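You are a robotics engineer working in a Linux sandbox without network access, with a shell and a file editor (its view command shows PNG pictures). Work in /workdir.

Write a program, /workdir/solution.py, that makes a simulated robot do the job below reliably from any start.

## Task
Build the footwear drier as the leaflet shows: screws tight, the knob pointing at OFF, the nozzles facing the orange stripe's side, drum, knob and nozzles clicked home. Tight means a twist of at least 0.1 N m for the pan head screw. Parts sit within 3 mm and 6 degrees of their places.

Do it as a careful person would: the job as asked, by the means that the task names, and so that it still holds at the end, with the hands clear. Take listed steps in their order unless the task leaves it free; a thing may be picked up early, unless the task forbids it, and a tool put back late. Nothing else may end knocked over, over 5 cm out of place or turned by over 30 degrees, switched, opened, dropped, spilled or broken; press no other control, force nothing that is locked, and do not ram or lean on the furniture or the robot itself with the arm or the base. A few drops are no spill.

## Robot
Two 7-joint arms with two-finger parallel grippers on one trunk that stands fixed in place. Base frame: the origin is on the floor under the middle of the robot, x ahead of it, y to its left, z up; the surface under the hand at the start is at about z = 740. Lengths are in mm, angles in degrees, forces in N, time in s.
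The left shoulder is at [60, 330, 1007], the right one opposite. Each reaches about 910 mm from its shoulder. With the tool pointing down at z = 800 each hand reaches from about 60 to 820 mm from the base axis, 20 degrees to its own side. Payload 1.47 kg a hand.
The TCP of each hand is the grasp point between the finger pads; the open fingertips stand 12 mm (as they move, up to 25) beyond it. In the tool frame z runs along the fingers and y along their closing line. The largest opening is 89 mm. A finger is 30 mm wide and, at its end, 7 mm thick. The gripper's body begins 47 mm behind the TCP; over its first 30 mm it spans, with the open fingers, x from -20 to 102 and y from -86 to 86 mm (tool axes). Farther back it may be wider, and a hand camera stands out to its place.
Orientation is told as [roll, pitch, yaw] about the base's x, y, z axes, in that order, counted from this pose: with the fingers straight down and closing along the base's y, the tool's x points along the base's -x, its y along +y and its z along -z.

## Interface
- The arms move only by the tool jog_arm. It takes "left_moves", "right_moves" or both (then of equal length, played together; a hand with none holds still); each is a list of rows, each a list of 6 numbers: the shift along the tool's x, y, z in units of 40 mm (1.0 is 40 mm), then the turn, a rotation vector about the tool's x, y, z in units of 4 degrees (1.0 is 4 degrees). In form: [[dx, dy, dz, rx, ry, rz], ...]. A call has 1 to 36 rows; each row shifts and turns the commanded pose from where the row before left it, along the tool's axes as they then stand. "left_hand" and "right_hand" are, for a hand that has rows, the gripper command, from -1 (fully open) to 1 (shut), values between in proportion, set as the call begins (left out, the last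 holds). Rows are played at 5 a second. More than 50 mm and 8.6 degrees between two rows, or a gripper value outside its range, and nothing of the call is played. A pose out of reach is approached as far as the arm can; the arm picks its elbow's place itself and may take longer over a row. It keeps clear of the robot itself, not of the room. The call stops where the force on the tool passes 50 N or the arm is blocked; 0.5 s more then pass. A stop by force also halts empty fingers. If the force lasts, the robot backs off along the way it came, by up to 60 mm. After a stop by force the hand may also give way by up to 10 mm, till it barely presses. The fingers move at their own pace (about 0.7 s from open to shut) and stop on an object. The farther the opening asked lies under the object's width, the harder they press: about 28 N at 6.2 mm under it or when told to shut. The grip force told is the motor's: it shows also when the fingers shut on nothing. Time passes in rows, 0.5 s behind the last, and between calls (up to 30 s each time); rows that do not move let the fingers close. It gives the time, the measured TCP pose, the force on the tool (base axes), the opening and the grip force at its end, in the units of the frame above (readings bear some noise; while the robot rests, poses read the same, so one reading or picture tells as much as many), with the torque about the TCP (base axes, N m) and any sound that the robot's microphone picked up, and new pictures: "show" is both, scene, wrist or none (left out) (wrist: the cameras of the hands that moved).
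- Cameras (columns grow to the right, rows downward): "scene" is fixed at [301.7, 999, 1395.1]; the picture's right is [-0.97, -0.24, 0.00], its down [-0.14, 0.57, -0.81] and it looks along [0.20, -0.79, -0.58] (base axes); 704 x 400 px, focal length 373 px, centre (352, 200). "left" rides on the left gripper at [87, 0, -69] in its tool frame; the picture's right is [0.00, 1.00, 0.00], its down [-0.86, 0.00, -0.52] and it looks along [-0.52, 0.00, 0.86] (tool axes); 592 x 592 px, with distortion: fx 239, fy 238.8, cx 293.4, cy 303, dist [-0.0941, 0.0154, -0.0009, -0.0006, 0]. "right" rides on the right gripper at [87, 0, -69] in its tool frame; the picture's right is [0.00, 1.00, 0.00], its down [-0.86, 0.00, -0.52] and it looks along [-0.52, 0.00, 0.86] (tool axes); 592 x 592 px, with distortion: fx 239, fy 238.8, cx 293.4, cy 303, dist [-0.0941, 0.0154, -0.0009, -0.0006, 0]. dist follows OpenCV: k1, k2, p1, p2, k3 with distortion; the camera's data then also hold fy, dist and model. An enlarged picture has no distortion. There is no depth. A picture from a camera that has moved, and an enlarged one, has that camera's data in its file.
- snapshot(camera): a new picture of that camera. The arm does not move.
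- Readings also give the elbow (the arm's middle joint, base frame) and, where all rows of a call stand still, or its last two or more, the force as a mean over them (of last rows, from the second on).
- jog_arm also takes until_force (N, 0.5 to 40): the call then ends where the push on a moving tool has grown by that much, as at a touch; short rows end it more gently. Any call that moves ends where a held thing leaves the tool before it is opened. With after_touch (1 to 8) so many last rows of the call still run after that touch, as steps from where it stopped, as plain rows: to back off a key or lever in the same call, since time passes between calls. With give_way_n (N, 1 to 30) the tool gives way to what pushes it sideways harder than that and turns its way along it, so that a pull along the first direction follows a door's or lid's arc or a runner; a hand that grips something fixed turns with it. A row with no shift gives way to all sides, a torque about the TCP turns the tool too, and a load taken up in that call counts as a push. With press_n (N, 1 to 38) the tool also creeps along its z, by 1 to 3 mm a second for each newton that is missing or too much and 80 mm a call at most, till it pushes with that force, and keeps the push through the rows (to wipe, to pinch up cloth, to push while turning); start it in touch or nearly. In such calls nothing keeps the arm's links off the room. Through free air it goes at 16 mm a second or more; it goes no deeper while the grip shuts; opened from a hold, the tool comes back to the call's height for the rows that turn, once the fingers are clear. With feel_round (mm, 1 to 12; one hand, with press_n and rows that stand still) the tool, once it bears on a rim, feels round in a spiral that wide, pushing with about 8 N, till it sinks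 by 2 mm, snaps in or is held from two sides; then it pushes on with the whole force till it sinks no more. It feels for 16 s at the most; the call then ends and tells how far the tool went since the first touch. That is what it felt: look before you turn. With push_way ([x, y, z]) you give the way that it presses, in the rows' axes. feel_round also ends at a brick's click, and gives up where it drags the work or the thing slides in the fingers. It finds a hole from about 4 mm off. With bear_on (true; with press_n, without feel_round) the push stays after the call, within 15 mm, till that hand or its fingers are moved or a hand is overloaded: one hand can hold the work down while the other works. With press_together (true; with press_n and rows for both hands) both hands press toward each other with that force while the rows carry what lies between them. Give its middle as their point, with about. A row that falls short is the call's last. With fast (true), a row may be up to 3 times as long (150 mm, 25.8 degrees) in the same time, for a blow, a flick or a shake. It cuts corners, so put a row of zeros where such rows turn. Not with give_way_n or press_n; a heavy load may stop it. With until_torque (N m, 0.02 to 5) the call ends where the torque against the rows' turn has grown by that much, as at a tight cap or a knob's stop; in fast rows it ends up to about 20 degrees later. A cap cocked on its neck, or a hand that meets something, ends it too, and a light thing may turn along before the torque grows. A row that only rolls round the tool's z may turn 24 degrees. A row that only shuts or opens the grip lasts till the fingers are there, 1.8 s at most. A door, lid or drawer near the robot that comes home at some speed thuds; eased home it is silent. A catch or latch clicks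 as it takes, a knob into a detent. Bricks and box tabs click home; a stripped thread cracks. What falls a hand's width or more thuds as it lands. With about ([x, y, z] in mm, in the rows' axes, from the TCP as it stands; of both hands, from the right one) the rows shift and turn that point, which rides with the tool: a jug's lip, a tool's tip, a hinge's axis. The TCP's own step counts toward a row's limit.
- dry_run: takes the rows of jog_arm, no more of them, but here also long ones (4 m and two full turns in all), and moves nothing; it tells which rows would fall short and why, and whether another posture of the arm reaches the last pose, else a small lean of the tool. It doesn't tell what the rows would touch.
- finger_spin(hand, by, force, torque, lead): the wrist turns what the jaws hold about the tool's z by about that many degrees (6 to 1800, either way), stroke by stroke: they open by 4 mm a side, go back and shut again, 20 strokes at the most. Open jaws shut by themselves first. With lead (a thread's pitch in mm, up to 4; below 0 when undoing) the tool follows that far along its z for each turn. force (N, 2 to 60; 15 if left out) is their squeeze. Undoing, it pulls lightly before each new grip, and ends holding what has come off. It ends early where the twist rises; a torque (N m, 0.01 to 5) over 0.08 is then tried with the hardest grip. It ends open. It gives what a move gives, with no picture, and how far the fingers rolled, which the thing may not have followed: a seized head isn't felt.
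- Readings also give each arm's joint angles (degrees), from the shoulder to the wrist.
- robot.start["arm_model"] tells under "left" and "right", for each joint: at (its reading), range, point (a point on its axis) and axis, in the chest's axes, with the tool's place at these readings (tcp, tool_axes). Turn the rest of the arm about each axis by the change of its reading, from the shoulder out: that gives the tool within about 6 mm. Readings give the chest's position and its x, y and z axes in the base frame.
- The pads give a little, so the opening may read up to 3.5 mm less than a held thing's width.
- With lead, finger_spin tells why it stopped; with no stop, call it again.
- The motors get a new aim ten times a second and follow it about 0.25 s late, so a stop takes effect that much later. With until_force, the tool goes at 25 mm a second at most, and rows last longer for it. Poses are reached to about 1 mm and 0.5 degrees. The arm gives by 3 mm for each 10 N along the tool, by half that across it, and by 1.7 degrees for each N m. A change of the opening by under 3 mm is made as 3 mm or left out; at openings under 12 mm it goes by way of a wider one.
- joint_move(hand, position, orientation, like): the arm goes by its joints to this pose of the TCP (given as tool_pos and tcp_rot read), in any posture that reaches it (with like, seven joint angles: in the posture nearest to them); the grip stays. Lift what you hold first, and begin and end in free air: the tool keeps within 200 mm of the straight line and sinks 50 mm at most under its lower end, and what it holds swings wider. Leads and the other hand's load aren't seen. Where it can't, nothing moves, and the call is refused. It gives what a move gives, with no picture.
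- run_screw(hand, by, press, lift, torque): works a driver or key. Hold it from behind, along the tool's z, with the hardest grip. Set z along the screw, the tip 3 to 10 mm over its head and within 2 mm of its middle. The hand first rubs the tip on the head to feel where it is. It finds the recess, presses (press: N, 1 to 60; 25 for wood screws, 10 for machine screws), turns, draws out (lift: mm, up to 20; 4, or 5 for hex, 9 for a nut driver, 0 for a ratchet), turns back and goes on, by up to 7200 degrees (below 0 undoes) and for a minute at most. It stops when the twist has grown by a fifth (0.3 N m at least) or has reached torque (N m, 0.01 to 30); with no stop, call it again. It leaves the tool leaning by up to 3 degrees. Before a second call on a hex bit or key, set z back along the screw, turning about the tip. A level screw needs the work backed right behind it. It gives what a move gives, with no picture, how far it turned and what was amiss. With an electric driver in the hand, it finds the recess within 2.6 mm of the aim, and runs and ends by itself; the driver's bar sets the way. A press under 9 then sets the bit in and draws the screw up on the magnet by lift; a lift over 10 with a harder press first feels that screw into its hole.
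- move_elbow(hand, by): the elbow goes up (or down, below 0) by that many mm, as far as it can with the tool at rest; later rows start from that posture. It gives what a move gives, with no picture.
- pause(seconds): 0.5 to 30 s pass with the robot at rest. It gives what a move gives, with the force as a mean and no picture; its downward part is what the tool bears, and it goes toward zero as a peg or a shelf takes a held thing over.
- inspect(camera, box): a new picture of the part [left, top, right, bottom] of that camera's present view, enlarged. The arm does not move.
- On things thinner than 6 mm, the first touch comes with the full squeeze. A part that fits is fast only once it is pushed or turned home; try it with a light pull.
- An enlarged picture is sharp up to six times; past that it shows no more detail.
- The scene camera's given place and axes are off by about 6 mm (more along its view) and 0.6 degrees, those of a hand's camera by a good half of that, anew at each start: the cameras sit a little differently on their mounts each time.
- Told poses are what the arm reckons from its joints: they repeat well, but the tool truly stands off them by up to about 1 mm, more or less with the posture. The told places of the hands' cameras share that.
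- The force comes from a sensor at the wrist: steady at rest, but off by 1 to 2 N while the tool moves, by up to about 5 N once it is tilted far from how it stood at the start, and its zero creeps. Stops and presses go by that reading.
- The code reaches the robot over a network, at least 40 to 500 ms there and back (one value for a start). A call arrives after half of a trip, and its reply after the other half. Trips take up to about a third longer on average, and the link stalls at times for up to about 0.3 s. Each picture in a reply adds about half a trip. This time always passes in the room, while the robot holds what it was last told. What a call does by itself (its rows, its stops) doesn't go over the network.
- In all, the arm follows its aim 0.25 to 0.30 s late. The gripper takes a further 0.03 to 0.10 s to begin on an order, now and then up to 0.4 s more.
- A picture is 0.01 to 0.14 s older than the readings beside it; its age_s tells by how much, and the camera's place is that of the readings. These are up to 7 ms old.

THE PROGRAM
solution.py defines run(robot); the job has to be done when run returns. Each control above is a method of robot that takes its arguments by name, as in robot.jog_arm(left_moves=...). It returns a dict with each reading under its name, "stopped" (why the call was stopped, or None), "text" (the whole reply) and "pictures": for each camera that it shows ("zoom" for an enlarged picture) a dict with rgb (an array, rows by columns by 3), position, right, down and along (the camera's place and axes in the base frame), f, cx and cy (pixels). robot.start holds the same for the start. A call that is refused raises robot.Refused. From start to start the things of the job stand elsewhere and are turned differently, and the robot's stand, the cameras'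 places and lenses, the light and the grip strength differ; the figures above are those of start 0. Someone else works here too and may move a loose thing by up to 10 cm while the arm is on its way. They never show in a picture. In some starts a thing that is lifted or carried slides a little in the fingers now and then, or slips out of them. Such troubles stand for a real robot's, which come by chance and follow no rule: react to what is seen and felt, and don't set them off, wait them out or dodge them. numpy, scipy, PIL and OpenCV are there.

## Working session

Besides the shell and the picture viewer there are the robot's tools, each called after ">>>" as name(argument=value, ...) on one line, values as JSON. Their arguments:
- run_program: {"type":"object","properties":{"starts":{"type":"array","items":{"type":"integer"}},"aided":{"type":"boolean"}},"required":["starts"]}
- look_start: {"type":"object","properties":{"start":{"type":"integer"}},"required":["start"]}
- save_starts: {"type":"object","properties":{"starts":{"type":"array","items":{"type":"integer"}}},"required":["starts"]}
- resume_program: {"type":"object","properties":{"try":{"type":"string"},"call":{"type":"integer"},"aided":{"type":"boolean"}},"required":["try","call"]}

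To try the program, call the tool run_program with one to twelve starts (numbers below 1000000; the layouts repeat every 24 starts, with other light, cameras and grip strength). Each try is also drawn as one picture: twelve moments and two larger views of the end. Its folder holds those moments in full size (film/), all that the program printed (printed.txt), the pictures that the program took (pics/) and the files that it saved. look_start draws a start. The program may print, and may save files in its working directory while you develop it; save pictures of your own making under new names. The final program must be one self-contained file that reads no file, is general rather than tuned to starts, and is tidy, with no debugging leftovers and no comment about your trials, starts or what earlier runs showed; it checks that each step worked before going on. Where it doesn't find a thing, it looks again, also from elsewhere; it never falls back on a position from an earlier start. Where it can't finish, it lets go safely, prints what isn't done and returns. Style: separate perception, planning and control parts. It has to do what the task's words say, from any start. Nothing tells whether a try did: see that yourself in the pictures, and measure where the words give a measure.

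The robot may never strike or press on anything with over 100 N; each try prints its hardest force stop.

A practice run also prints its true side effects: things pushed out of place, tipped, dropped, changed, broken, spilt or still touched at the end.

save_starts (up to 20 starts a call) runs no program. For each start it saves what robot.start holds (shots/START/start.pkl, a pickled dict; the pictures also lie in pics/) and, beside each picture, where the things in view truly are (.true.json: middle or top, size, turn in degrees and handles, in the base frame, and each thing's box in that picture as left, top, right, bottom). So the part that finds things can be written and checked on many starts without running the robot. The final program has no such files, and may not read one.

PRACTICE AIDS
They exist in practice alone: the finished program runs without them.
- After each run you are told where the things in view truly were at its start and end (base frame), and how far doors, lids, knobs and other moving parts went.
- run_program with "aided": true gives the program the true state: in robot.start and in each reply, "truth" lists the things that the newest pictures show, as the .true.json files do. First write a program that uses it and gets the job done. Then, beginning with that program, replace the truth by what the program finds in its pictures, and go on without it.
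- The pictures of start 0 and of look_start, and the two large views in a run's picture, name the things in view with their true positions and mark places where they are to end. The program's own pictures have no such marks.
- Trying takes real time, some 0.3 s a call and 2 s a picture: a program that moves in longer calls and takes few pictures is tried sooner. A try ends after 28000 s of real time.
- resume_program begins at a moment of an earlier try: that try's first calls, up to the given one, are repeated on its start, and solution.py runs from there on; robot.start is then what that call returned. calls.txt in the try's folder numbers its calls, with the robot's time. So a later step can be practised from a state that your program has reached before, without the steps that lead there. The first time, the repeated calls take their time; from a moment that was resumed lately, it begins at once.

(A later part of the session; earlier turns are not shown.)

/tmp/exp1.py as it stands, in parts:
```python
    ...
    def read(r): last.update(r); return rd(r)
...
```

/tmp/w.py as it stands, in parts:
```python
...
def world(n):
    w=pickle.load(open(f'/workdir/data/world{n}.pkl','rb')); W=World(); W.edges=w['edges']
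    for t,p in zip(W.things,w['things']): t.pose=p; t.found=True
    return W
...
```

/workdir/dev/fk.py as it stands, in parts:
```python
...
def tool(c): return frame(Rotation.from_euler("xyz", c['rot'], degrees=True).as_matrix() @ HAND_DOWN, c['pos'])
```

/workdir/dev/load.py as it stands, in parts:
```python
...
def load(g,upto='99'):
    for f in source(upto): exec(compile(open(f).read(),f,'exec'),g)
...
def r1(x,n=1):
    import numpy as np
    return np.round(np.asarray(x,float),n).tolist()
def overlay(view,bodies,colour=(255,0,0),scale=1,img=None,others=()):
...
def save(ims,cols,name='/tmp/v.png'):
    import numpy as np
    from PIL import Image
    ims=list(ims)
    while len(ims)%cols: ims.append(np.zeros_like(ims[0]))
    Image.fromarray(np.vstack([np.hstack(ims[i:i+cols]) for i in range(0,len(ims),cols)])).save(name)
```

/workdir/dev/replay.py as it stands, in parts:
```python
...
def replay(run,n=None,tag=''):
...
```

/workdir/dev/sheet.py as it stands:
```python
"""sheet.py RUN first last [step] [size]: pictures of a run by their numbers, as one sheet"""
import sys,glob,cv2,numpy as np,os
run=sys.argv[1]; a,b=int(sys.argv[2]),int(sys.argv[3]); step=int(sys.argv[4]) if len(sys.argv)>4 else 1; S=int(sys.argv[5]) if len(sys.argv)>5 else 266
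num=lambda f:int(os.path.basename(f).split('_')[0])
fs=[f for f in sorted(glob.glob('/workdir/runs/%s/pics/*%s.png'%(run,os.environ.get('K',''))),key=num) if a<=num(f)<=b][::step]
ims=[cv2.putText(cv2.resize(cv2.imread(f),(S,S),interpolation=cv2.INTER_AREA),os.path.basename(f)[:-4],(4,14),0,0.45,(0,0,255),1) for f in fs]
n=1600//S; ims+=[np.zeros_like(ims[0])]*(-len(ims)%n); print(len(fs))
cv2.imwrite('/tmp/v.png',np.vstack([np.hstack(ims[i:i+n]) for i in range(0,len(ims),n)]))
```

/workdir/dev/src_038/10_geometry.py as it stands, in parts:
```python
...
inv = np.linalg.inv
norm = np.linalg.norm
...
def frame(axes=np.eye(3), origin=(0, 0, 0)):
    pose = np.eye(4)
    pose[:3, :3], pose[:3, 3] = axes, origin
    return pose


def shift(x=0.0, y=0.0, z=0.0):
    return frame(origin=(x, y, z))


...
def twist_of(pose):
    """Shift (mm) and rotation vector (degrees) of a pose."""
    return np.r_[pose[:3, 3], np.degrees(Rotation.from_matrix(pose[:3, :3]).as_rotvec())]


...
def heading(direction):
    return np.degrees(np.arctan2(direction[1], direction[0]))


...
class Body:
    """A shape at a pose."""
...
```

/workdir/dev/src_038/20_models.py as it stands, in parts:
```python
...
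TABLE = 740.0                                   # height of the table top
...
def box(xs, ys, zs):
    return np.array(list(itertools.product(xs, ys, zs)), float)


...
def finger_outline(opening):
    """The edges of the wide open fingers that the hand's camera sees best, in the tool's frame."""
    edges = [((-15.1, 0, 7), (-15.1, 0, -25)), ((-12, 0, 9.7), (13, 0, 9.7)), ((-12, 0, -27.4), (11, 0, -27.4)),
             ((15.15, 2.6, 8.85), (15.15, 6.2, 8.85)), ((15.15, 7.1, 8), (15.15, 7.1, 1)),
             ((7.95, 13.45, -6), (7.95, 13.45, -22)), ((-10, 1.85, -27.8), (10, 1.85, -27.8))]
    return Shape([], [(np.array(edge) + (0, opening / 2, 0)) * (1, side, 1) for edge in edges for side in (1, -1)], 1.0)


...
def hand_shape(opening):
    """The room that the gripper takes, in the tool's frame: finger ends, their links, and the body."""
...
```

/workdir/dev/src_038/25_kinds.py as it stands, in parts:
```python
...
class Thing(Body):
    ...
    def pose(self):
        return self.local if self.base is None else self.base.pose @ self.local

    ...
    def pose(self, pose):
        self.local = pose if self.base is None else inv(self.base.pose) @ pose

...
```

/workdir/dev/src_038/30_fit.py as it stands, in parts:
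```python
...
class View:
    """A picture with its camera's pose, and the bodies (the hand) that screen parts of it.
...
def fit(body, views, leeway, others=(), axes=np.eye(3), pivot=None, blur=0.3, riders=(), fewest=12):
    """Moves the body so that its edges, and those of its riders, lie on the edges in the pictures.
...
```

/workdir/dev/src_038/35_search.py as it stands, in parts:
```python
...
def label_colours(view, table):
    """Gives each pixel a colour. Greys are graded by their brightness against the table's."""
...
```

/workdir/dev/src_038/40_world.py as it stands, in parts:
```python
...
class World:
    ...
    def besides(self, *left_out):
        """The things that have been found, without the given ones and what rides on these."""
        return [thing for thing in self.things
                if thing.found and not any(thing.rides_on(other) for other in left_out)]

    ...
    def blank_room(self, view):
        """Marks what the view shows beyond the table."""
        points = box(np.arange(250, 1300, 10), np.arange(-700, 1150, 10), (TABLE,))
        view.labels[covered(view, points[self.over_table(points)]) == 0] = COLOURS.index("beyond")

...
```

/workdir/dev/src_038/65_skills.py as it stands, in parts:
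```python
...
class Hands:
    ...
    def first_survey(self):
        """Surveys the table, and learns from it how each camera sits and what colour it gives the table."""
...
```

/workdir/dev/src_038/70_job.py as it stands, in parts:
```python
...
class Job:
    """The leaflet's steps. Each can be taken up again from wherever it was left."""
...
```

View /tmp/v.png

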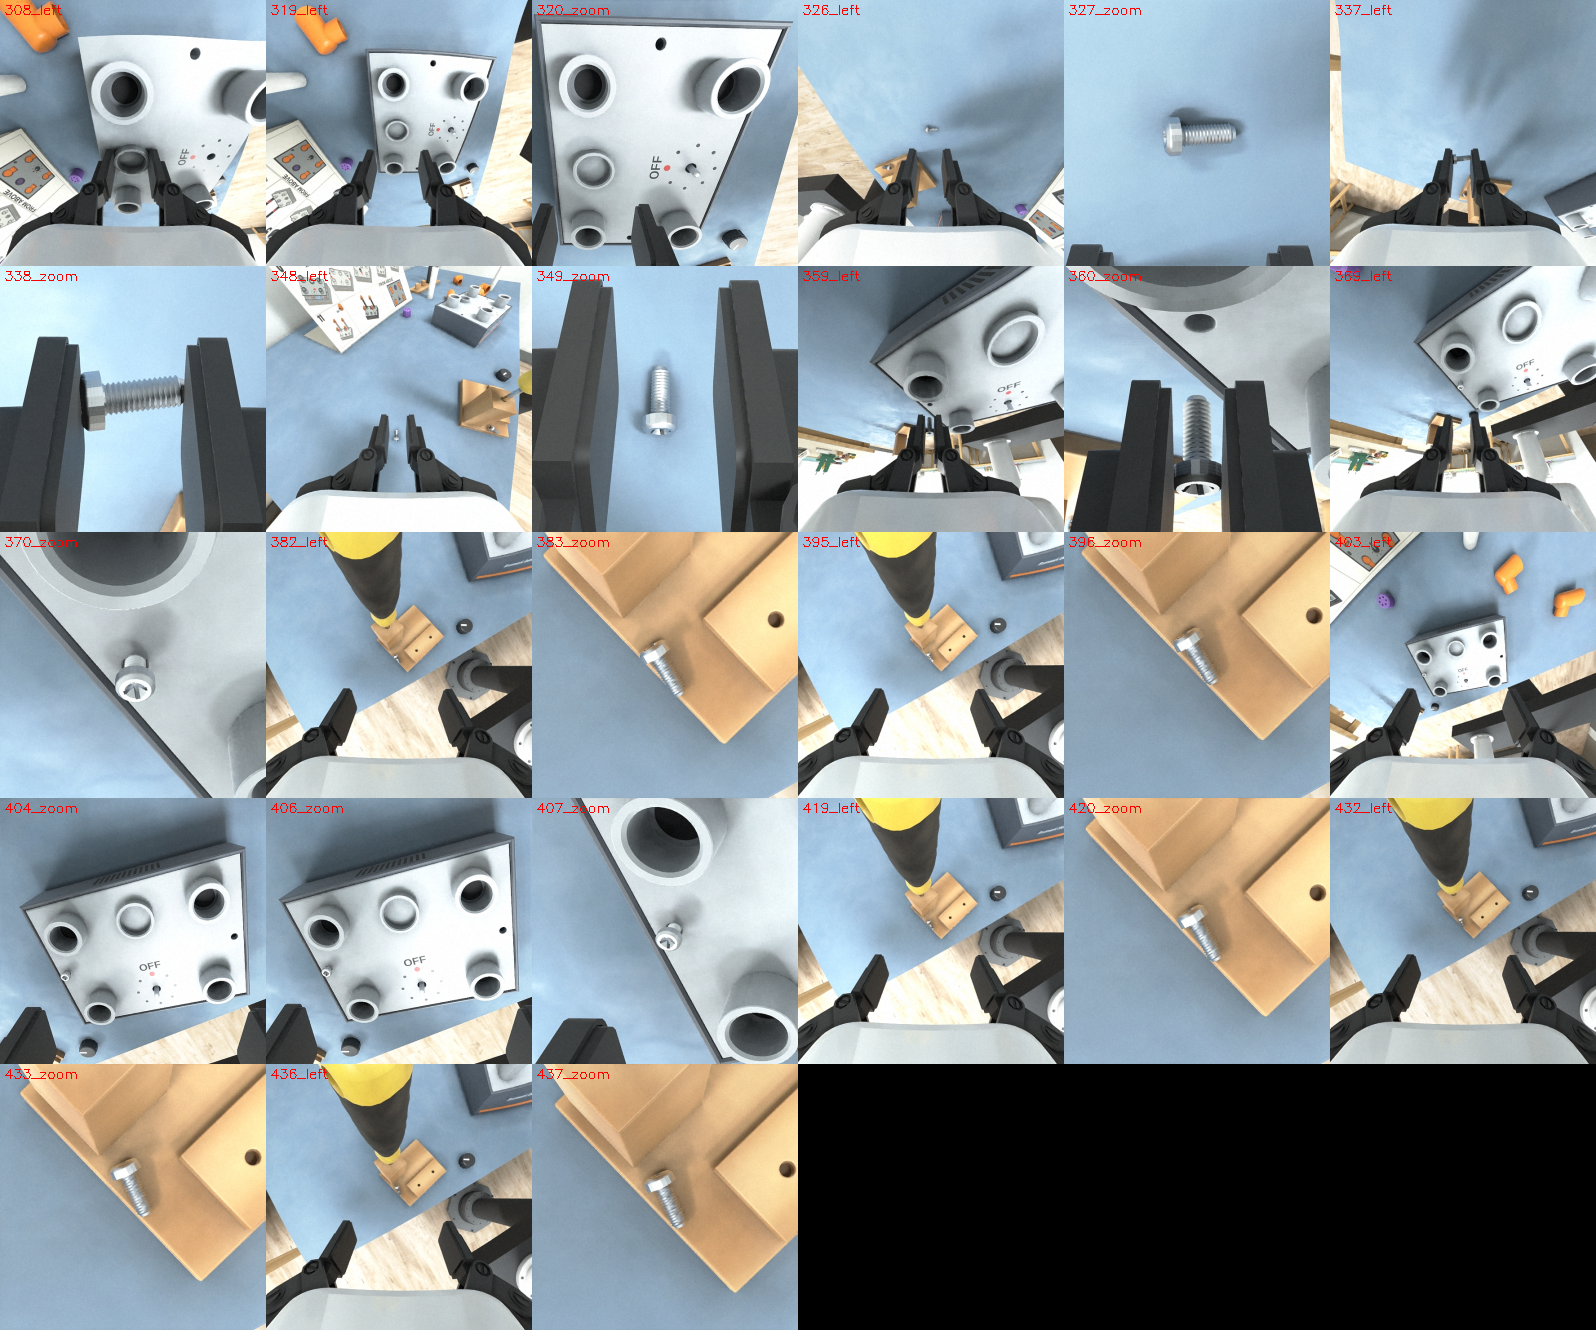

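```bash
cd /workdir; grep -n "screw\|NUDGE\|STEP 1[01]\|STEP 9" runs/034_start18/log.txt | cut -c1-190 | sed -n 1,50p; ls runs/034_start18/d | grep step | tr '\n' ' '; sed -n '/def jig_shape/,/^def /p' dev/src/20_models.py; sed -n '/def screw_shape/,/^def /p' dev/src/20_models.py
```

```text
6:  70.7 #36 discover; missing ['screw', 'screw'] [21s]
7:  70.7 #36 EXAMINE screw [519.0, 600.0, 744.0]
9: 117.6 #44   locate screw 0.68 at [520.0, 601.0, 745.0] d[1.0, 0.6, 1.1, 4.1, -0.0, -0.0] ERR[-0.5, 0.4, 0.5] tilt 79/79 
10: 117.6 #44 EXAMINE screw [423.0, 541.0, 756.0]
12: 128.8 #50   locate screw 0.69 at [422.0, 543.0, 757.0] d[-1.0, 2.0, 0.8, -4.2, -0.0, 0.0] ERR[-1.6, 2.0, 0.1] tilt 79/79 
158: 498.0 #271 STEP 9 install plate cpu 59 rss 310
180: 564.6 #302 STEP 10 install screw cpu 61 rss 310
181: 564.6 #302  plan NONE screw 
183: 564.6 #302 GRASP screw l c14.5 w20 lean 0/0 tw 48/0 [522.0, 601.0, 766.0]->[573.0, 635.0, 766.0] 
185: 582.0 #308   locate screw 0.78 at [521.0, 600.0, 745.0] d[0.8, -0.9, 0.0, 2.5, -0.0, -0.0] ERR[-0.7, -1.6, 0.5] tilt 79/79 
190: 597.6 #318   held screw [0.85, 0.86] d[-0.2, 0.7, -0.2, -0.1, 0.2, 0.0] ERR[-1.4, -0.7, 0.1] tilt 79/80 
195: 608.6 #324 GRASP screw l c6.9 w11 lean 56/22 tw -135/55 [563.0, 651.0, 768.0]->[582.0, 284.0, 828.0] FINAL
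196: 617.7 #328   locate screw 0.76 at [573.0, 639.0, 745.0] d[0.8, 2.6, -0.0, -0.3, -0.0, 0.0] ERR[-1.0, 1.4, 0.5] tilt 79/79 
202: 642.1 #341   held screw [0.79, 0.81] d[0.1, -0.0, -0.2, -0.1, 0.5, 0.0] ERR[-0.1, 0.7, 1.6] tilt 1/1 
210: 654.5 #350   measure screw [0.68, 0.68, 0.76, 0.74] d[0.2, -0.4, -0.8, -0.5, 1.2, -0.0] ERR[-0.7, -1.2, -0.2] tilt 1/0 
211: 654.5 #350 STEP 11 install screw cpu 65 rss 310
212: 654.5 #350  plan NONE screw 
213: 654.5 #350  plan NONE screw 
214: 654.5 #350  plan NONE screw 
215: 654.5 #350  plan NONE screw 
216: 654.5 #350  plan NONE screw 
217: 654.5 #350  plan NONE screw 
218: 654.5 #350  plan NONE screw 
219: 654.5 #350  plan NONE screw 
220: 654.5 #350  plan NONE screw 
221: 654.5 #350 NUDGE screw l c3.6 [422.0, 543.0, 757.0] [414.0, 545.0, 785.0] [399.0, 571.0, 785.0]
227: 683.2 #357 EXAMINE screw [422.0, 543.0, 757.0]
228: 693.4 #362   locate screw 0.65 at [422.0, 544.0, 757.0] d[0.3, 0.9, -0.0, -0.7, -0.0, 0.0] ERR[-1.3, 1.9, 0.1] tilt 79/79 
229: 693.4 #362  plan NONE screw 
230: 693.4 #362  plan NONE screw 
231: 693.4 #362  plan NONE screw 
232: 693.4 #362  plan NONE screw 
233: 693.4 #362  plan NONE screw 
234: 693.4 #362  plan NONE screw 
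235: 693.4 #362  plan NONE screw 
236: 693.4 #362  plan NONE screw 
237: 693.4 #362  plan NONE screw 
238: 693.4 #362 NUDGE screw l c4.5 [422.0, 544.0, 757.0] [414.0, 546.0, 787.0] [399.0, 572.0, 787.0]
247: 706.4 #370   measure screw [0.73, 0.73, 0.76, 0.79] d[-0.1, 0.4, 0.2, 0.2, -0.5, 0.0] ERR[-1.4, 0.9, 0.3] tilt 0/0 
248: 706.4 #370  plan NONE screw 
249: 706.4 #370  plan NONE screw 
250: 706.4 #370  plan NONE screw 
251: 706.4 #370  plan NONE screw 
252: 706.4 #370  plan NONE screw 
253: 706.4 #370  plan NONE screw 
254: 706.4 #370  plan NONE screw 
255: 706.4 #370  plan NONE screw 
256: 706.4 #370  plan NONE screw 
257: 706.4 #370 NUDGE screw l c4.6 [422.0, 544.0, 757.0] [414.0, 546.0, 786.0] [399.0, 572.0, 786.0]
263: 739.2 #377 EXAMINE screw [422.0, 544.0, 757.0]
0000_step0.pkl 0050_step1.pkl 0098_step2.pkl 0121_step3.pkl 0155_step4.pkl 0179_step5.pkl 0206_step6.pkl 0233_step7.pkl 0262_step8.pkl 0271_step9.pkl 0302_step10.pkl 0350_step11.pkl 0513_step12.pkl 0539_step13.pkl 0586_step14.pkl 0606_step15.pkl 0630_step16.pkl 0664_step17.pkl 0690_step18.pkl 0714_step19.pkl 0742_step20.pkl 0768_step21.pkl 0823_step22.pkl 0895_step23.pkl 0932_step24.pkl 1015_step25.pkl def jig_shape():
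    post = Solid(slab((34, 33.5, 11.5), (34, 33.5, 84.5), at=HOLSTER), lathe((4, 11.5), (4, 86), at=HOLSTER))
    holes = [lathe((3.5, 19.7), at=at) for at in JIG_HOLES]
    return Shape([block(95, 110, 0, 11.5), block(38, 80, 11.5, 19.7, (-28.5, -10)), post], holes)


def driver_shape():
def screw_shape():
    return Shape([Solid(lathe((2.2, 0), (2.8, 0.7), (2.8, 16))), peg(5.5, 16, 20, bevel=1)], spacing=0.7)


def jig_shape():
```

View /workdir/runs/039_start200/film.png

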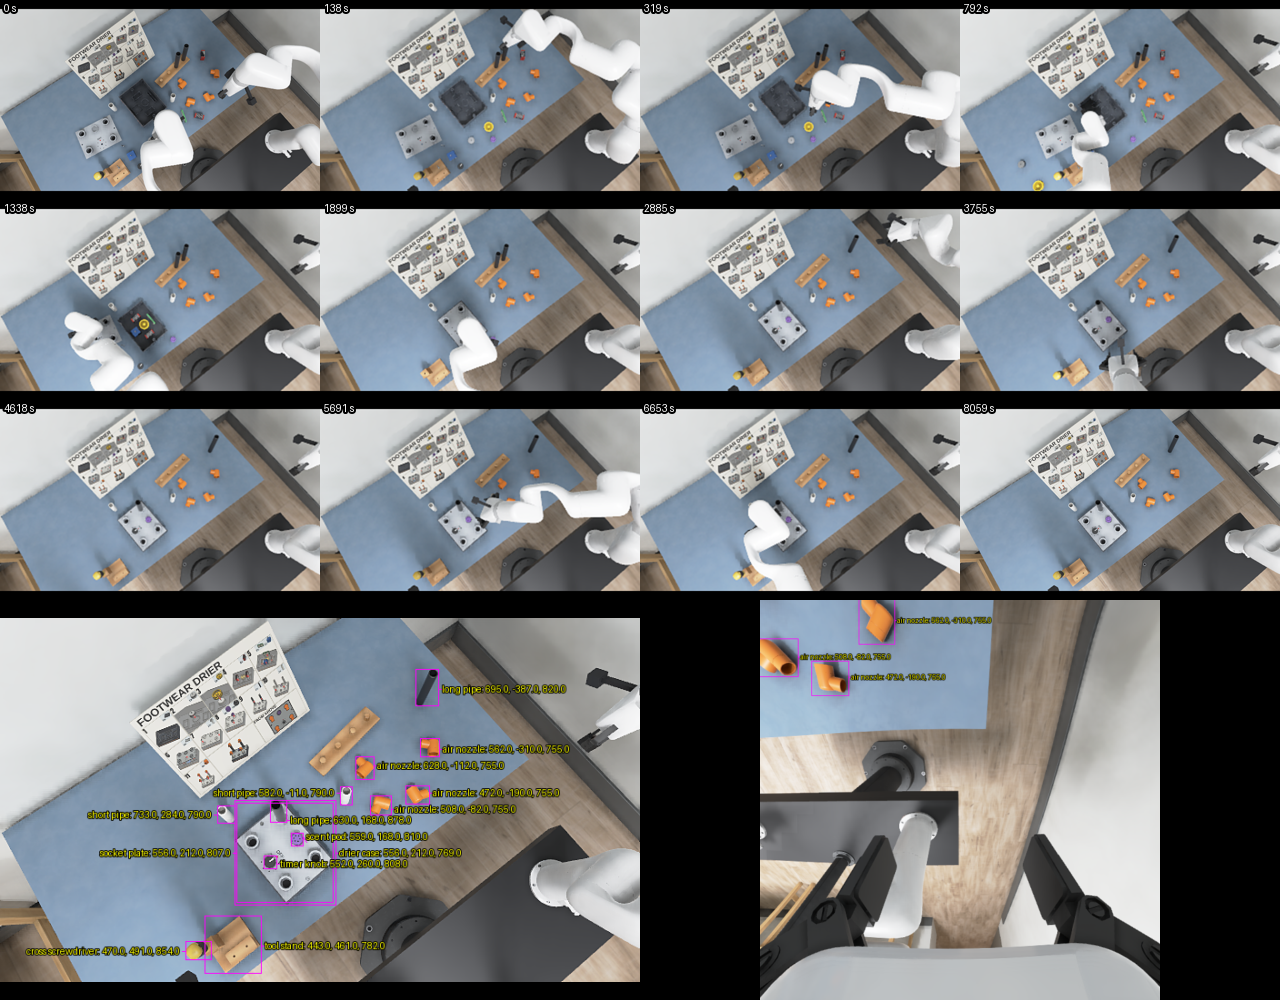

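```bash
cd /workdir; python3 - <<'E'
import json,glob,os,numpy as np
num=lambda f:int(os.path.basename(f).split('_')[0])
P=np.array([695,-387,820.])
for f in sorted(glob.glob('runs/039_start200/pics/*_right.json'),key=num):
    d=json.load(open(f)); r=P-d['position']; z=r@d['along']
    if num(f)>900 and num(f)<2100 and z>0 and abs(r@d['right'])<z and abs(r@d['down'])<z: print(num(f),np.round(d['position']).astype(int).tolist(),int(np.linalg.norm(r)),end='; ')
E
echo; awk '$2>2400 && $2<3100 && $4=="snapshot" {printf "%s:%s ", $1,$2}' runs/039_start200/calls.txt
```

```text
960 [794, -162, 1062] 344; 1074 [782, -234, 1069] 304; 1078 [775, -232, 1058] 295; 1083 [776, -197, 1078] 330; 1087 [790, -221, 1073] 316; 1091 [683, -174, 1060] 320; 1128 [686, -130, 1162] 427; 1131 [686, -349, 1163] 345; 1135 [445, -330, 1162] 427; 1138 [782, -218, 1064] 309; 1142 [679, -175, 1051] 313; 1147 [779, -236, 1068] 302; 1182 [774, -388, 1037] 230; 1187 [742, -389, 1053] 237; 1191 [656, -470, 1037] 235; 1220 [445, -59, 1163] 536; 1223 [685, -128, 1163] 429; 1226 [686, -348, 1163] 344; 1229 [446, -329, 1163] 427; 1232 [744, -382, 1054] 239; 1237 [617, -435, 1098] 292; 1293 [650, -62, 1162] 473; 1296 [649, -281, 1162] 361; 1304 [745, -387, 1054] 238; 1309 [618, -440, 1098] 293; 1358 [699, -198, 1163] 391; 1361 [699, -417, 1163] 344; 1364 [460, -397, 1162] 415; 1367 [741, -379, 1054] 238; 1371 [654, -459, 1037] 231; 1438 [445, -60, 1163] 536; 1441 [686, -129, 1162] 429; 1444 [686, -349, 1162] 344; 1447 [446, -329, 1163] 428; 1450 [743, -383, 1054] 239; 1455 [618, -435, 1098] 292; 1495 [650, -62, 1163] 474; 1502 [648, -282, 1163] 361; 1509 [746, -389, 1055] 240; 1513 [619, -441, 1098] 293; 1517 [872, -103, 1173] 486; 1560 [700, -198, 1162] 390; 1563 [700, -417, 1163] 344; 1566 [460, -397, 1162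] 415; 1570 [741, -378, 1054] 239; 1574 [654, -459, 1037] 232; 1641 [686, -130, 1163] 428; 1644 [686, -349, 1162] 344; 1649 [445, -329, 1161] 427; 1653 [745, -382, 1054] 238; 1657 [618, -436, 1098] 292; 1713 [649, -62, 1163] 474; 1717 [649, -283, 1163] 361; 1724 [745, -389, 1054] 239; 1728 [618, -441, 1098] 293; 1768 [700, -198, 1163] 391; 1772 [700, -418, 1163] 344; 1775 [460, -397, 1162] 415; 1778 [741, -379, 1054] 238; 1782 [654, -460, 1036] 232; 1854 [685, -129, 1163] 428; 1857 [685, -349, 1163] 345; 1861 [445, -329, 1162] 427; 1864 [744, -383, 1054] 239; 1868 [618, -434, 1098] 292; 1921 [649, -62, 1163] 474; 1929 [649, -281, 1163] 361; 1936 [744, -388, 1054] 239; 1940 [618, -440, 1098] 293; 1982 [699, -198, 1162] 390; 1986 [699, -417, 1163] 344; 1989 [459, -398, 1162] 415; 1992 [740, -379, 1053] 237; 1996 [653, -459, 1037] 232; 2043 [444, -59, 1163] 536; 2046 [685, -128, 1162] 429; 2049 [685, -348, 1163] 344; 2052 [445, -329, 1162] 427; 
1010:2405.9 1014:2412.1 1019:2422.1 1023:2430.9 1027:2438.6 1034:2456.5 1037:2462.0 1041:2468.5 1045:2475.3 1049:2482.2 1052:2487.2 1058:2502.2 1063:2509.6 1066:2514.5 1070:2520.6 1073:2528.5 1077:2536.4 1082:2546.5 1092:2565.8 1096:2572.7 1106:2593.7 1112:2602.9 1116:2612.8 1121:2620.0 1125:2630.6 1131:2646.6 1135:2653.2 1138:2658.7 1141:2664.3 1145:2671.3 1148:2676.3 1154:2691.7 1157:2697.0 1160:2702.1 1163:2707.5 1166:2714.9 1171:2723.8 1176:2739.2 1180:2747.8 1189:2777.0 1194:2792.9 1198:2805.2 1202:2812.2 1205:2817.7 1210:2825.5 1213:2831.3 1216:2836.5 1221:2850.3 1226:2858.4 1229:2863.6 1233:2870.2 1237:2879.1 1241:2886.7 1246:2901.7 1253:2920.7 1257:2929.0 1262:2938.8 1267:2951.5 1270:2957.0 1273:2962.4 1276:2968.1 1280:2975.0 1283:2980.2 1287:2992.6 1290:2997.9 1293:3002.7 1296:3008.0 1299:3015.2 1303:3025.9 1308:3043.0 1313:3059.1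 1317:3069.2 1327:3083.0 1332:3098.8 
```

```bash
cd /workdir; python3 dev/sheet.py 039_start200 955 1240 1 200
```

```text
73
```

View /tmp/v.png

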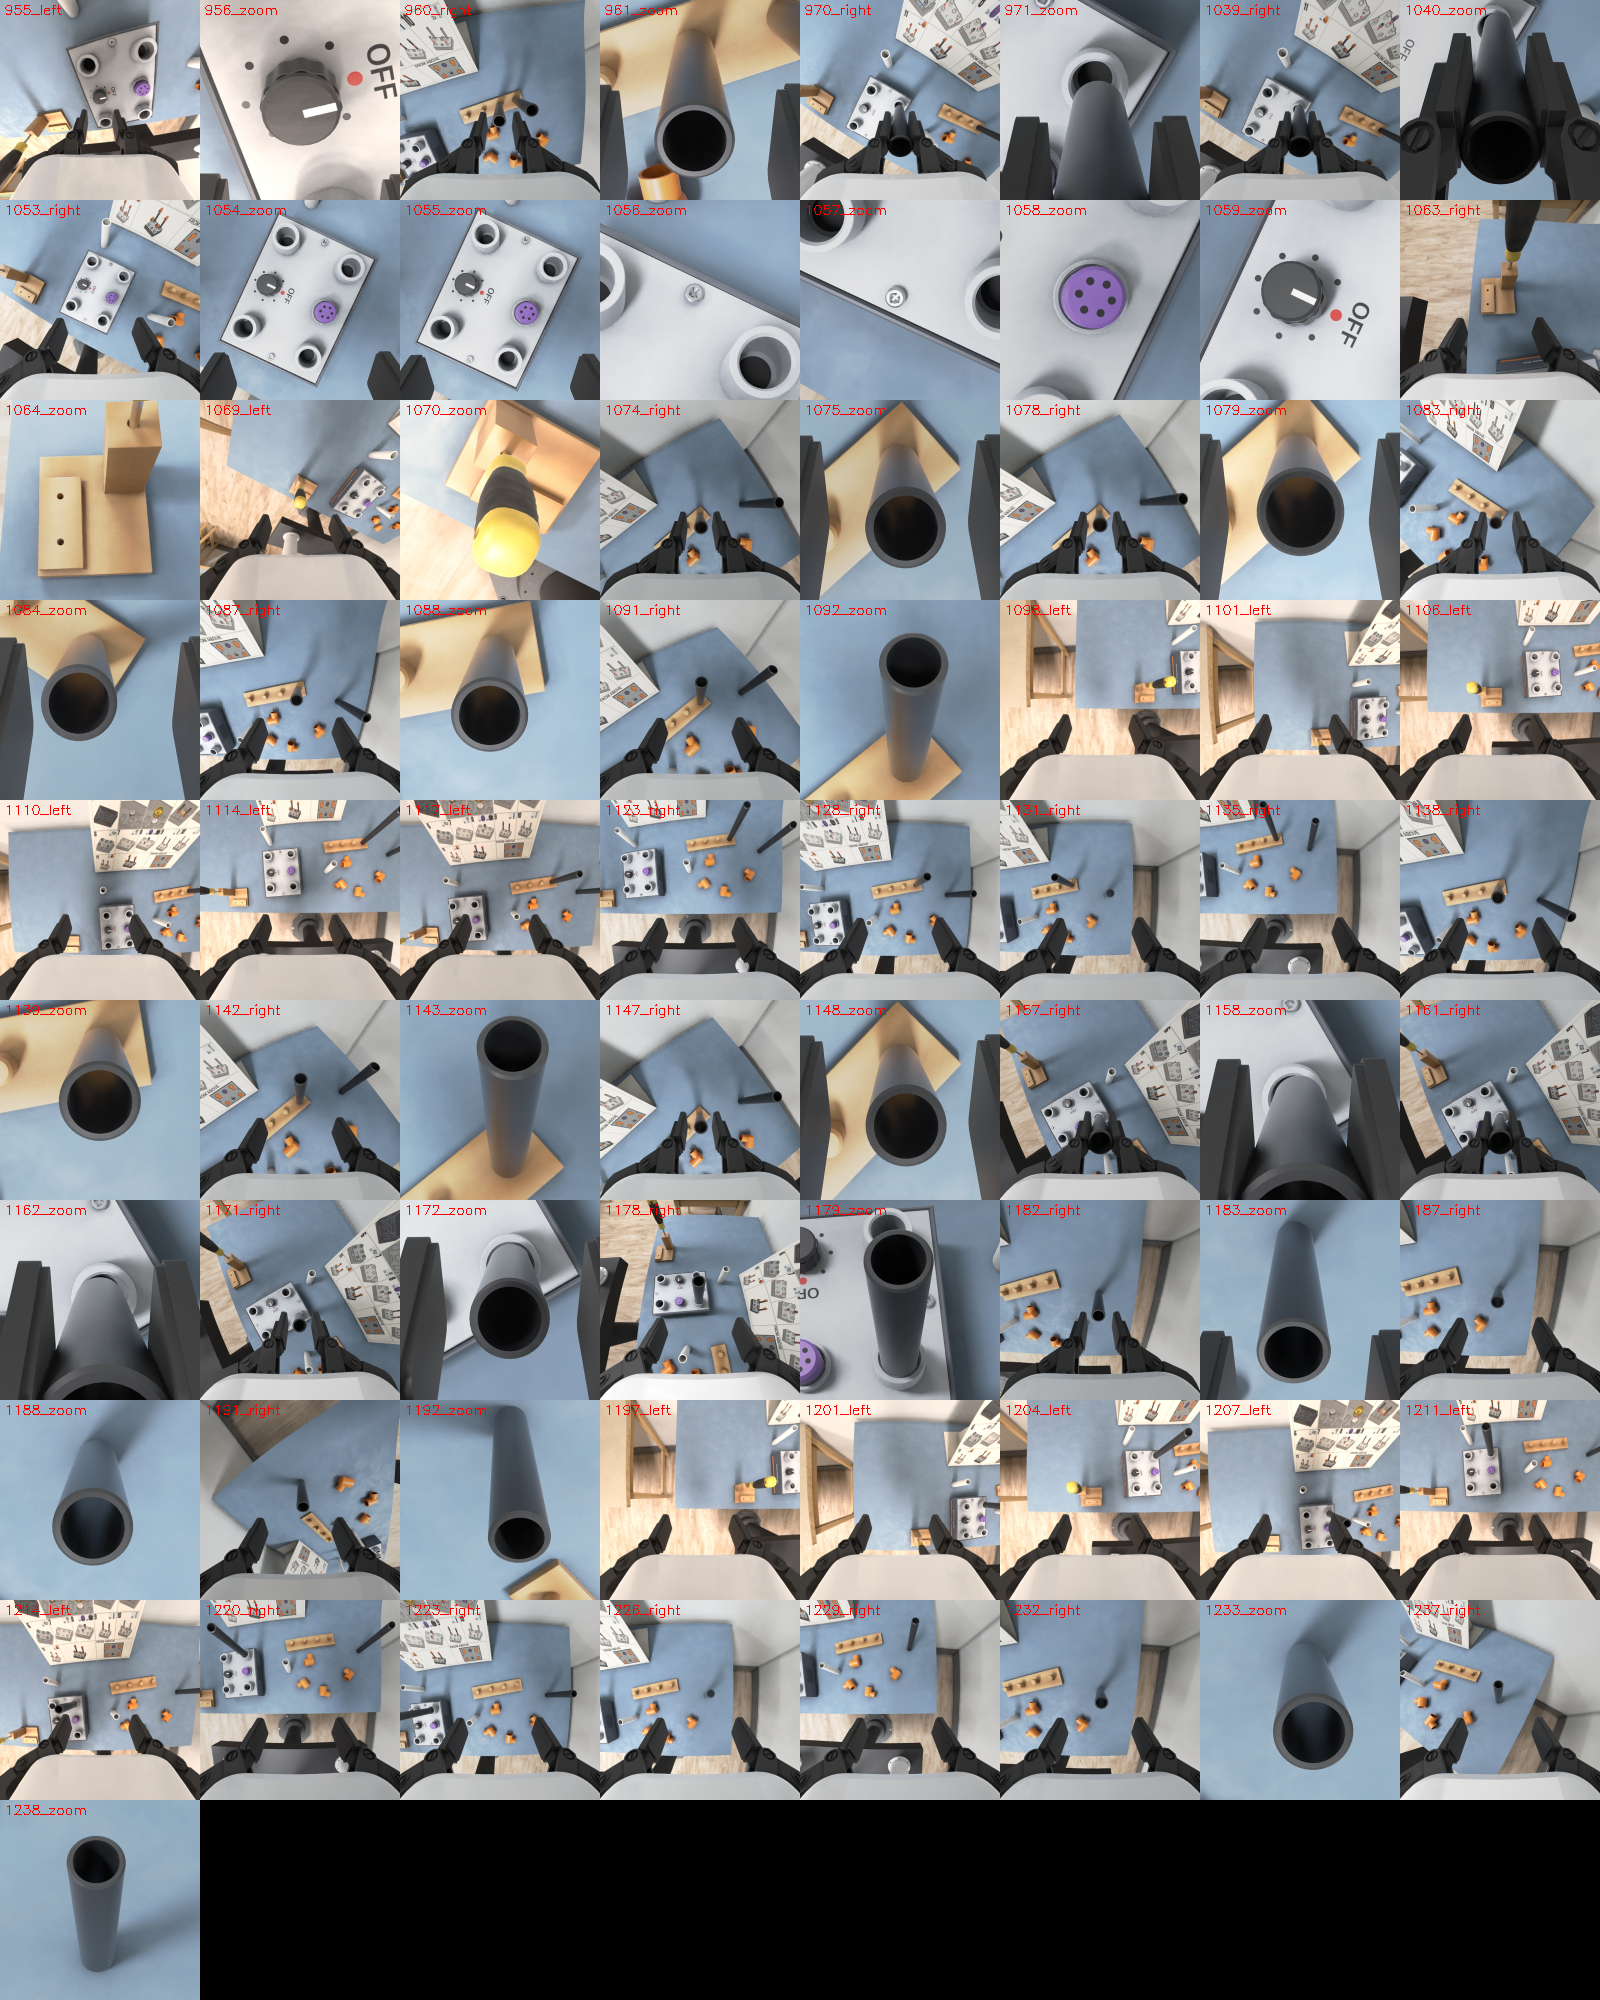

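>>> save_starts(starts=[200])

```text
shots/200: start.pkl, pics/000_scene.true.json, pics/000_right.true.json, pics/000_left.true.json
```

```bash
cd /workdir; ls runs/039_start200/pics | sort -n | head -30 | tr '\n' ' '; cat runs/039_start200/pics/$(ls runs/039_start200/pics | sort -n | grep right.json | head -1); cat dev/load.py; sed -n '/def finger_outline/,/^class /p' dev/src/20_models.py
```

```text
000_left.json 000_left.png 000_right.json 000_right.png 000_scene.json 000_scene.png 011_left.json 011_left.png 015_left.json 015_left.png 019_left.json 019_left.png 023_left.json 023_left.png 027_left.json 027_left.png 031_left.json 031_left.png 038_right.json 038_right.png 042_right.json 042_right.png 046_right.json 046_right.png 050_right.json 050_right.png 054_right.json 054_right.png 055_zoom.json 055_zoom.png {"position": [337.0, -187.5, 1090.6], "right": [0.0002, 1.0, 0.001], "down": [0.8562, -0.0007, 0.5167], "along": [0.5167, 0.0008, -0.8562], "f": 239.0, "cx": 293.4, "cy": 303.0, "fy": 238.8, "dist": [-0.0941, 0.0154, -0.0009, -0.0006, 0], "model": "radial", "age_s": 0.11}import os
os.environ['OPENBLAS_NUM_THREADS']='1'
import glob,pickle,sys,time
def source(upto='99'):
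    return [f for f in sorted(glob.glob('/workdir/dev/src/*.py')) if os.path.basename(f)[:2]<=upto]
def load(g,upto='99'):
    for f in source(upto): exec(compile(open(f).read(),f,'exec'),g)
def survey(n):
    import cv2
    d=pickle.load(open(f'/workdir/data/survey{n}.pkl','rb'))
    for v in d['views']+d['fingers']: v['rgb']=cv2.imdecode(v['rgb'],1)
    T={}
    for t in d['truth']: T[(t['name'],round(t['centre'][0]/8),round(t['centre'][1]/8))]=t
    d['truth']=list(T.values())
    return d
def r1(x,n=1):
    import numpy as np
    return np.round(np.asarray(x,float),n).tolist()
def overlay(view,bodies,colour=(255,0,0),scale=1,img=None,others=()):
    import cv2,numpy as np
    if img is None: img=cv2.resize(view.rgb,None,fx=scale,fy=scale,interpolation=cv2.INTER_CUBIC)
    for b in bodies:
        e=np.linalg.inv(b.pose)@np.r_[view.eye,1]
        p,_=b.shape.outline(e[:3]); w=p@b.pose[:3,:3].T+b.pose[:3,3]
        w=w[view.sees(w,[b,*others])]
        for u,v in (view.project(w)+.5)*scale-.5: cv2.circle(img,(int(round(u*4)),int(round(v*4))),3,colour,-1,cv2.LINE_AA,2)
    return img
def save(ims,cols,name='/tmp/v.png'):
    import numpy as np
    from PIL import Image
    ims=list(ims)
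    while len(ims)%cols: ims.append(np.zeros_like(ims[0]))
    Image.fromarray(np.vstack([np.hstack(ims[i:i+cols]) for i in range(0,len(ims),cols)])).save(name)
def finger_outline(opening):
    """The edges of the wide open fingers that the hand's camera sees best, in the tool's frame."""
    edges = [((-15.1, 0, 7), (-15.1, 0, -25)), ((-12, 0, 9.7), (13, 0, 9.7)), ((-12, 0, -27.4), (11, 0, -27.4)),
             ((15.15, 2.6, 8.85), (15.15, 6.2, 8.85)), ((15.15, 7.1, 8), (15.15, 7.1, 1)),
             ((7.95, 13.45, -6), (7.95, 13.45, -22)), ((-10, 1.85, -27.8), (10, 1.85, -27.8))]
    return Shape([], [(np.array(edge) + (0, opening / 2, 0)) * (1, side, 1) for edge in edges for side in (1, -1)], 1.0)


@functools.cache
def hand_shape(opening):
    """The room that the gripper takes, in the tool's frame: finger ends, their links, and the body."""
    half, tip = opening / 2, fingertip(opening)
    knee = np.interp(opening, (0, 89), (59, 87)), np.interp(opening, (0, 89), (-42, -70))
    link = (half + 3, tip - 45), (half + 18, tip - 39), (half + 34, tip - 58), knee, (knee[0], -90), (15, -75)
    fingers = both_sides(box((-15.6, 15.6), (half, half + 7), (tip - 40, tip)),
                         box((-8.5, 8.5), (half + 7, half + 14.5), (tip - 40, tip - 7)),
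                         box((-15, 15), (half + 1, half + 18), (tip - 51, tip - 38)),
                         np.array([(x, y, z) for x in (-10, 10) for y, z in link]))
    body = np.vstack([box((-22, 22), (-52, 52), (-47,)), box((-38, 38), (-52, 52), (-85, -160))])
    return Shape(fingers + [Solid(body)], spacing=10)


def fingertip(opening):
    """How far the fingertips stand beyond the TCP."""
    return np.sqrt(55 ** 2 - (opening / 2 - 8.9) ** 2) - 30


class Relief:
```

```bash
cd /workdir; cat > dev/pics.py <<'E'
"""exec(open('/workdir/dev/pics.py').read()); H,views,mounts0=survey_of('039_start200'): the first survey, redone from a run's saved pictures"""
exec(open('/workdir/dev/replay.py').read())
import json
num=lambda f:int(os.path.basename(f).split('_')[0])
def picture(f):
    d=json.load(open(f[:-4]+'.json')); d['rgb']=cv2.imread(f)[...,::-1]
    l,_,r=np.linalg.svd(np.c_[d['right'],d['down'],d['along']]); return d,frame(l@r,d['position'])
def survey_of(run,opening=88.4):
    start=pickle.load(open('/workdir/shots/%d/start.pkl'%(int(run.split('start')[1])%24),'rb'))
    class R: pass
    R.start=start; J=Job(R); H=J.hands; m0={a.side:a.mount.copy() for a in H.arms}
    fs=[f for f in sorted(glob.glob('/workdir/runs/%s/pics/*.png'%run),key=num) if num(f)>0]
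    by={a:[] for a in H.arms}; last=None
    for f in fs:
        side=f.split('_')[-1][:-4]
        if side=='zoom' or (last=='right' and side=='left'): break
        d,cam=picture(f); a=H.arms[side=='right']; a.opening=opening; tool=cam@inv(a.mount); last=side
        if abs(tool[2,3]-TABLE-320)>4: break
        by[a].append(View(d,cam,[Body(hand_shape(88),tool)]))
    H.survey=lambda *a: by; H.by=by
    return J,m0
def view_of(J,m0,f,side=None,opening=88,subject=None):
    H=J.hands; d,cam=picture(f); a=H.arms[(side or f.split('_')[-1][:-4])=='right']; tool=cam@inv(m0[a.side])
    v=View(d,tool@a.mount,[Body(hand_shape(opening),tool)],subject)
    if subject is None: label_colours(v,a.table_hue); H.world.blank_room(v)
    return v
E
cat > /tmp/t43.py <<'E'
exec(open('/workdir/dev/pics.py').read())
fm,ft=fit_mount,fit_tilt
def fit_mount(v,m,o):
    r=fm(v,m,o); print('   fingers',r1(twist_of(r@inv(m))),end=''); return r
def fit_tilt(b,v,p):
    pre=[x.pose.copy() for x in b]; r=ft(b,v,p); print('   tilt',r1(twist_of(r)[3:],2),[x.kind.name for x in b],end=''); return r
for run in sys.argv[1:]:
    J,m0=survey_of(run); print(run,[len(v) for v in J.hands.by.values()],end='')
    J.hands.first_survey(); print(); print('     ',[(t.kind.name,r1(t.centre,0),round(heading(t.pose[:3,0]))) for t in J.world.besides()],flush=True)
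E
(python3 /tmp/t43.py 039_start{200,201,202,203,204,205,206,207} > /tmp/a0.txt 2>&1 & python3 /tmp/t43.py 039_start{208,209,210,211} 038_start{98,103,110,118} > /tmp/a1.txt 2>&1; wait); cat /tmp/a0.txt; grep -v "^      \[" /tmp/a1.txt
```

```text
039_start200 [6, 4]   fingers [-1.7, -1.6, -6.7, 0.0, -0.0, -0.0]   fingers [-7.7, 0.1, 7.7, -0.0, 0.0, 0.0]   tilt [-0.33, 0.14, -0.24] ['case', 'plate']   tilt [-0.09, 0.38, 0.08] ['case', 'rack']
      [('leaflet', [930.0, 118.0, 878.0], 5), ('case', [658.0, 137.0, 769.0], -176), ('plate', [657.0, 441.0, 755.0], -98), ('rack', [727.0, -121.0, 756.0], 101)]
039_start201 [6, 4]   fingers [-0.3, -0.6, 3.1, 0.0, -0.0, -0.0]   fingers [2.6, -3.0, 2.2, -0.0, 0.0, 0.0]   tilt [-0.28, -0.1, -0.14] ['case', 'plate']   tilt [0.03, 0.08, 0.14] ['case', 'rack']
      [('leaflet', [1016.0, 190.0, 876.0], 5), ('case', [755.0, 174.0, 769.0], -168), ('plate', [786.0, 421.0, 755.0], 88), ('rack', [804.0, -103.0, 756.0], 91)]
039_start202 [6, 4]   fingers [-1.6, 0.2, 1.6, -0.0, -0.0, 0.0]   fingers [-7.1, -2.0, 8.1, -0.0, 0.0, 0.0]   tilt [-0.23, 0.03, 0.29] ['case', 'plate']   tilt [-0.1, -0.12, 0.06] ['case', 'rack']
      [('leaflet', [949.0, 104.0, 877.0], -2), ('case', [695.0, 194.0, 768.0], -87), ('plate', [696.0, 441.0, 755.0], -3), ('rack', [747.0, -92.0, 755.0], 93)]
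039_start203 [6, 4]   fingers [-1.4, -2.2, -2.1, -0.0, -0.0, 0.0]   fingers [-3.7, 3.0, 0.6, 0.0, 0.0, -0.0]   tilt [-0.31, -0.21, 0.13] ['case', 'plate']   tilt [-0.28, -1.02, -0.62] ['case']
      [('leaflet', [848.0, 182.0, 877.0], -1), ('case', [619.0, 191.0, 770.0], -93), ('plate', [620.0, 447.0, 755.0], -171)]
039_start204 [6, 4]   fingers [-5.2, -3.0, 4.6, -0.0, 0.0, 0.0]   fingers [-0.8, 1.9, -7.9, -0.0, 0.0, 0.0]   tilt [-0.02, 0.34, 0.05] ['case', 'plate']   tilt [-0.09, -0.11, 0.0] ['case', 'rack']
      [('leaflet', [877.0, 450.0, 877.0], -6), ('case', [644.0, 405.0, 768.0], -178), ('plate', [649.0, 693.0, 754.0], 4), ('rack', [727.0, 42.0, 755.0], 93)]
039_start205 [6, 4]   fingers [-5.1, 1.0, -2.0, 0.0, 0.0, -0.0]   fingers [-3.3, 5.7, 3.3, -0.0, -0.0, 0.0]   tilt [0.2, -0.34, -0.07] ['case', 'plate']   tilt [0.02, -0.35, 0.34] ['case', 'rack']
      [('leaflet', [914.0, 259.0, 878.0], 0), ('case', [631.0, 250.0, 769.0], -90), ('plate', [675.0, 552.0, 755.0], 85), ('rack', [776.0, -12.0, 755.0], 84)]
039_start206 [6, 4]   fingers [-0.5, 1.1, 1.7, 0.0, 0.0, -0.0]   fingers [-0.2, -1.8, -0.7, 0.0, 0.0, -0.0]   tilt [-0.05, -0.04, -0.0] ['case', 'plate']   tilt [0.18, -0.28, 0.22] ['case', 'rack']
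      [('leaflet', [975.0, 235.0, 877.0], -2), ('case', [710.0, 211.0, 769.0], -104), ('plate', [734.0, 554.0, 755.0], 46), ('rack', [760.0, -78.0, 757.0], 90)]
039_start207 [6, 4]   fingers [-1.4, 0.5, -9.4, 0.0, -0.0, -0.0]   fingers [-2.2, 0.7, -2.2, 0.0, -0.0, -0.0]   tilt [-0.26, 0.02, -0.18] ['case', 'plate']   tilt [0.03, -0.23, -0.04] ['case', 'rack']
      [('leaflet', [946.0, 185.0, 879.0], 14), ('case', [686.0, 206.0, 769.0], 79), ('plate', [719.0, 553.0, 755.0], -2), ('rack', [759.0, -79.0, 756.0], 90)]
039_start208 [6, 4]   fingers [0.2, 2.1, -1.3, -0.0, 0.0, 0.0]   fingers [-0.9, -1.0, 2.4, 0.0, -0.0, -0.0]   tilt [0.16, -0.35, 0.27] ['case', 'plate']   tilt [-0.26, -0.27, -0.15] ['case', 'rack']
039_start209 [6, 4]   fingers [-1.7, -0.8, 1.9, -0.0, -0.0, 0.0]   fingers [-1.5, 0.3, -0.0, -0.0, -0.0, -0.0]   tilt [-0.19, 0.27, -0.0] ['case', 'plate']   tilt [0.07, 0.19, 0.04] ['case', 'rack']
039_start210 [6, 4]   fingers [-4.3, 0.0, 4.4, 0.0, -0.0, -0.0]   fingers [-3.9, -4.4, 2.9, 0.0, 0.0, -0.0]   tilt [-0.39, -0.3, -0.3] ['case', 'plate']   tilt [-0.12, -0.22, -0.02] ['case', 'rack']
039_start211 [6, 4]   fingers [-3.0, 0.5, -6.3, -0.0, 0.0, -0.0]   fingers [-2.1, 5.3, -2.6, -0.0, 0.0, 0.0]   tilt [0.02, 0.61, -0.23] ['case', 'plate']   tilt [0.2, 0.11, 0.17] ['case', 'rack']
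038_start98 [6, 4]   fingers [-1.9, -1.1, -5.1, 0.0, -0.0, -0.0]   fingers [-3.5, 0.4, -1.1, -0.0, -0.0, 0.0]   tilt [-0.3, 0.04, -0.24] ['case', 'plate']   tilt [-0.14, -0.15, 0.33] ['case', 'rack']
038_start103 [6, 4]   fingers [1.9, -2.5, -0.6, -0.0, 0.0, 0.0]   fingers [2.2, -0.9, -4.6, -0.0, 0.0, 0.0]   tilt [0.31, 0.02, 0.21] ['case', 'plate']   tilt [0.28, 0.3, 0.32] ['case', 'rack']
038_start110 [6, 4]   fingers [-2.3, -2.4, -4.8, -0.0, -0.0, 0.0]   fingers [-2.1, 0.6, -2.1, -0.0, -0.0, 0.0]   tilt [-0.27, 0.14, -0.04] ['case', 'plate']   tilt [-0.39, 0.17, 0.14] ['case', 'rack']
038_start118 [6, 4]   fingers [-2.9, -0.5, 0.0, -0.0, -0.0, 0.0]   fingers [-5.2, 2.0, 2.7, 0.0, 0.0, -0.0]   tilt [-0.05, -0.02, 0.09] ['case', 'plate']   tilt [0.29, 0.39, -0.44] ['case', 'rack']
```

```bash
cd /workdir; cat > /tmp/t44.py <<'E'
exec(open('/workdir/dev/pics.py').read())
ims=[]
for run in ('039_start200','039_start202'):
    J,m0=survey_of(run); H=J.hands; a=H.arms[1]; views=H.by[a]
    hand=[copy.copy(v) for v in views]
    for v in hand: v.pose,v.screens=a.mount,[]
    res=[]
    for s in [np.zeros(3)]+list(box((-6,0,6),(-4,0,4),(-8,0,8))):
        p,sup=fit(Body(finger_outline(88.4),shift(*s)),hand,(4,4,4,.01,.01,.01),blur=.15); res.append((round(sup,2),r1(-p[:3,3])))
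    print(run,res[0],sorted(set((s,tuple(np.round(p))) for s,p in res),reverse=True)[:6])
    p=shift(*-np.array(res[0][1]))
    im=overlay(hand[1],[Body(finger_outline(88.4),p)],scale=4); ims.append(im[4*310:4*470,4*100:4*500])
save(ims,1)
E
python3 /tmp/t44.py
```

```text
039_start200 (0.89, [-7.7, 0.1, 7.7]) [(0.9, (np.float64(-8.0), np.float64(0.0), np.float64(8.0))), (0.89, (np.float64(-8.0), np.float64(0.0), np.float64(8.0))), (0.56, (np.float64(-0.0), np.float64(0.0), np.float64(8.0))), (0.55, (np.float64(1.0), np.float64(0.0), np.float64(8.0))), (0.55, (np.float64(-0.0), np.float64(0.0), np.float64(8.0))), (0.55, (np.float64(-7.0), np.float64(-1.0), np.float64(7.0)))]
039_start202 (0.89, [-7.1, -2.0, 8.1]) [(0.89, (np.float64(-7.0), np.float64(-2.0), np.float64(8.0))), (0.88, (np.float64(-7.0), np.float64(-2.0), np.float64(8.0))), (0.51, (np.float64(0.0), np.float64(-2.0), np.float64(8.0))), (0.5, (np.float64(0.0), np.float64(-2.0), np.float64(8.0))), (0.45, (np.float64(3.0), np.float64(-2.0), np.float64(8.0))), (0.42, (np.float64(-2.0), np.float64(0.0), np.float64(6.0)))]
```

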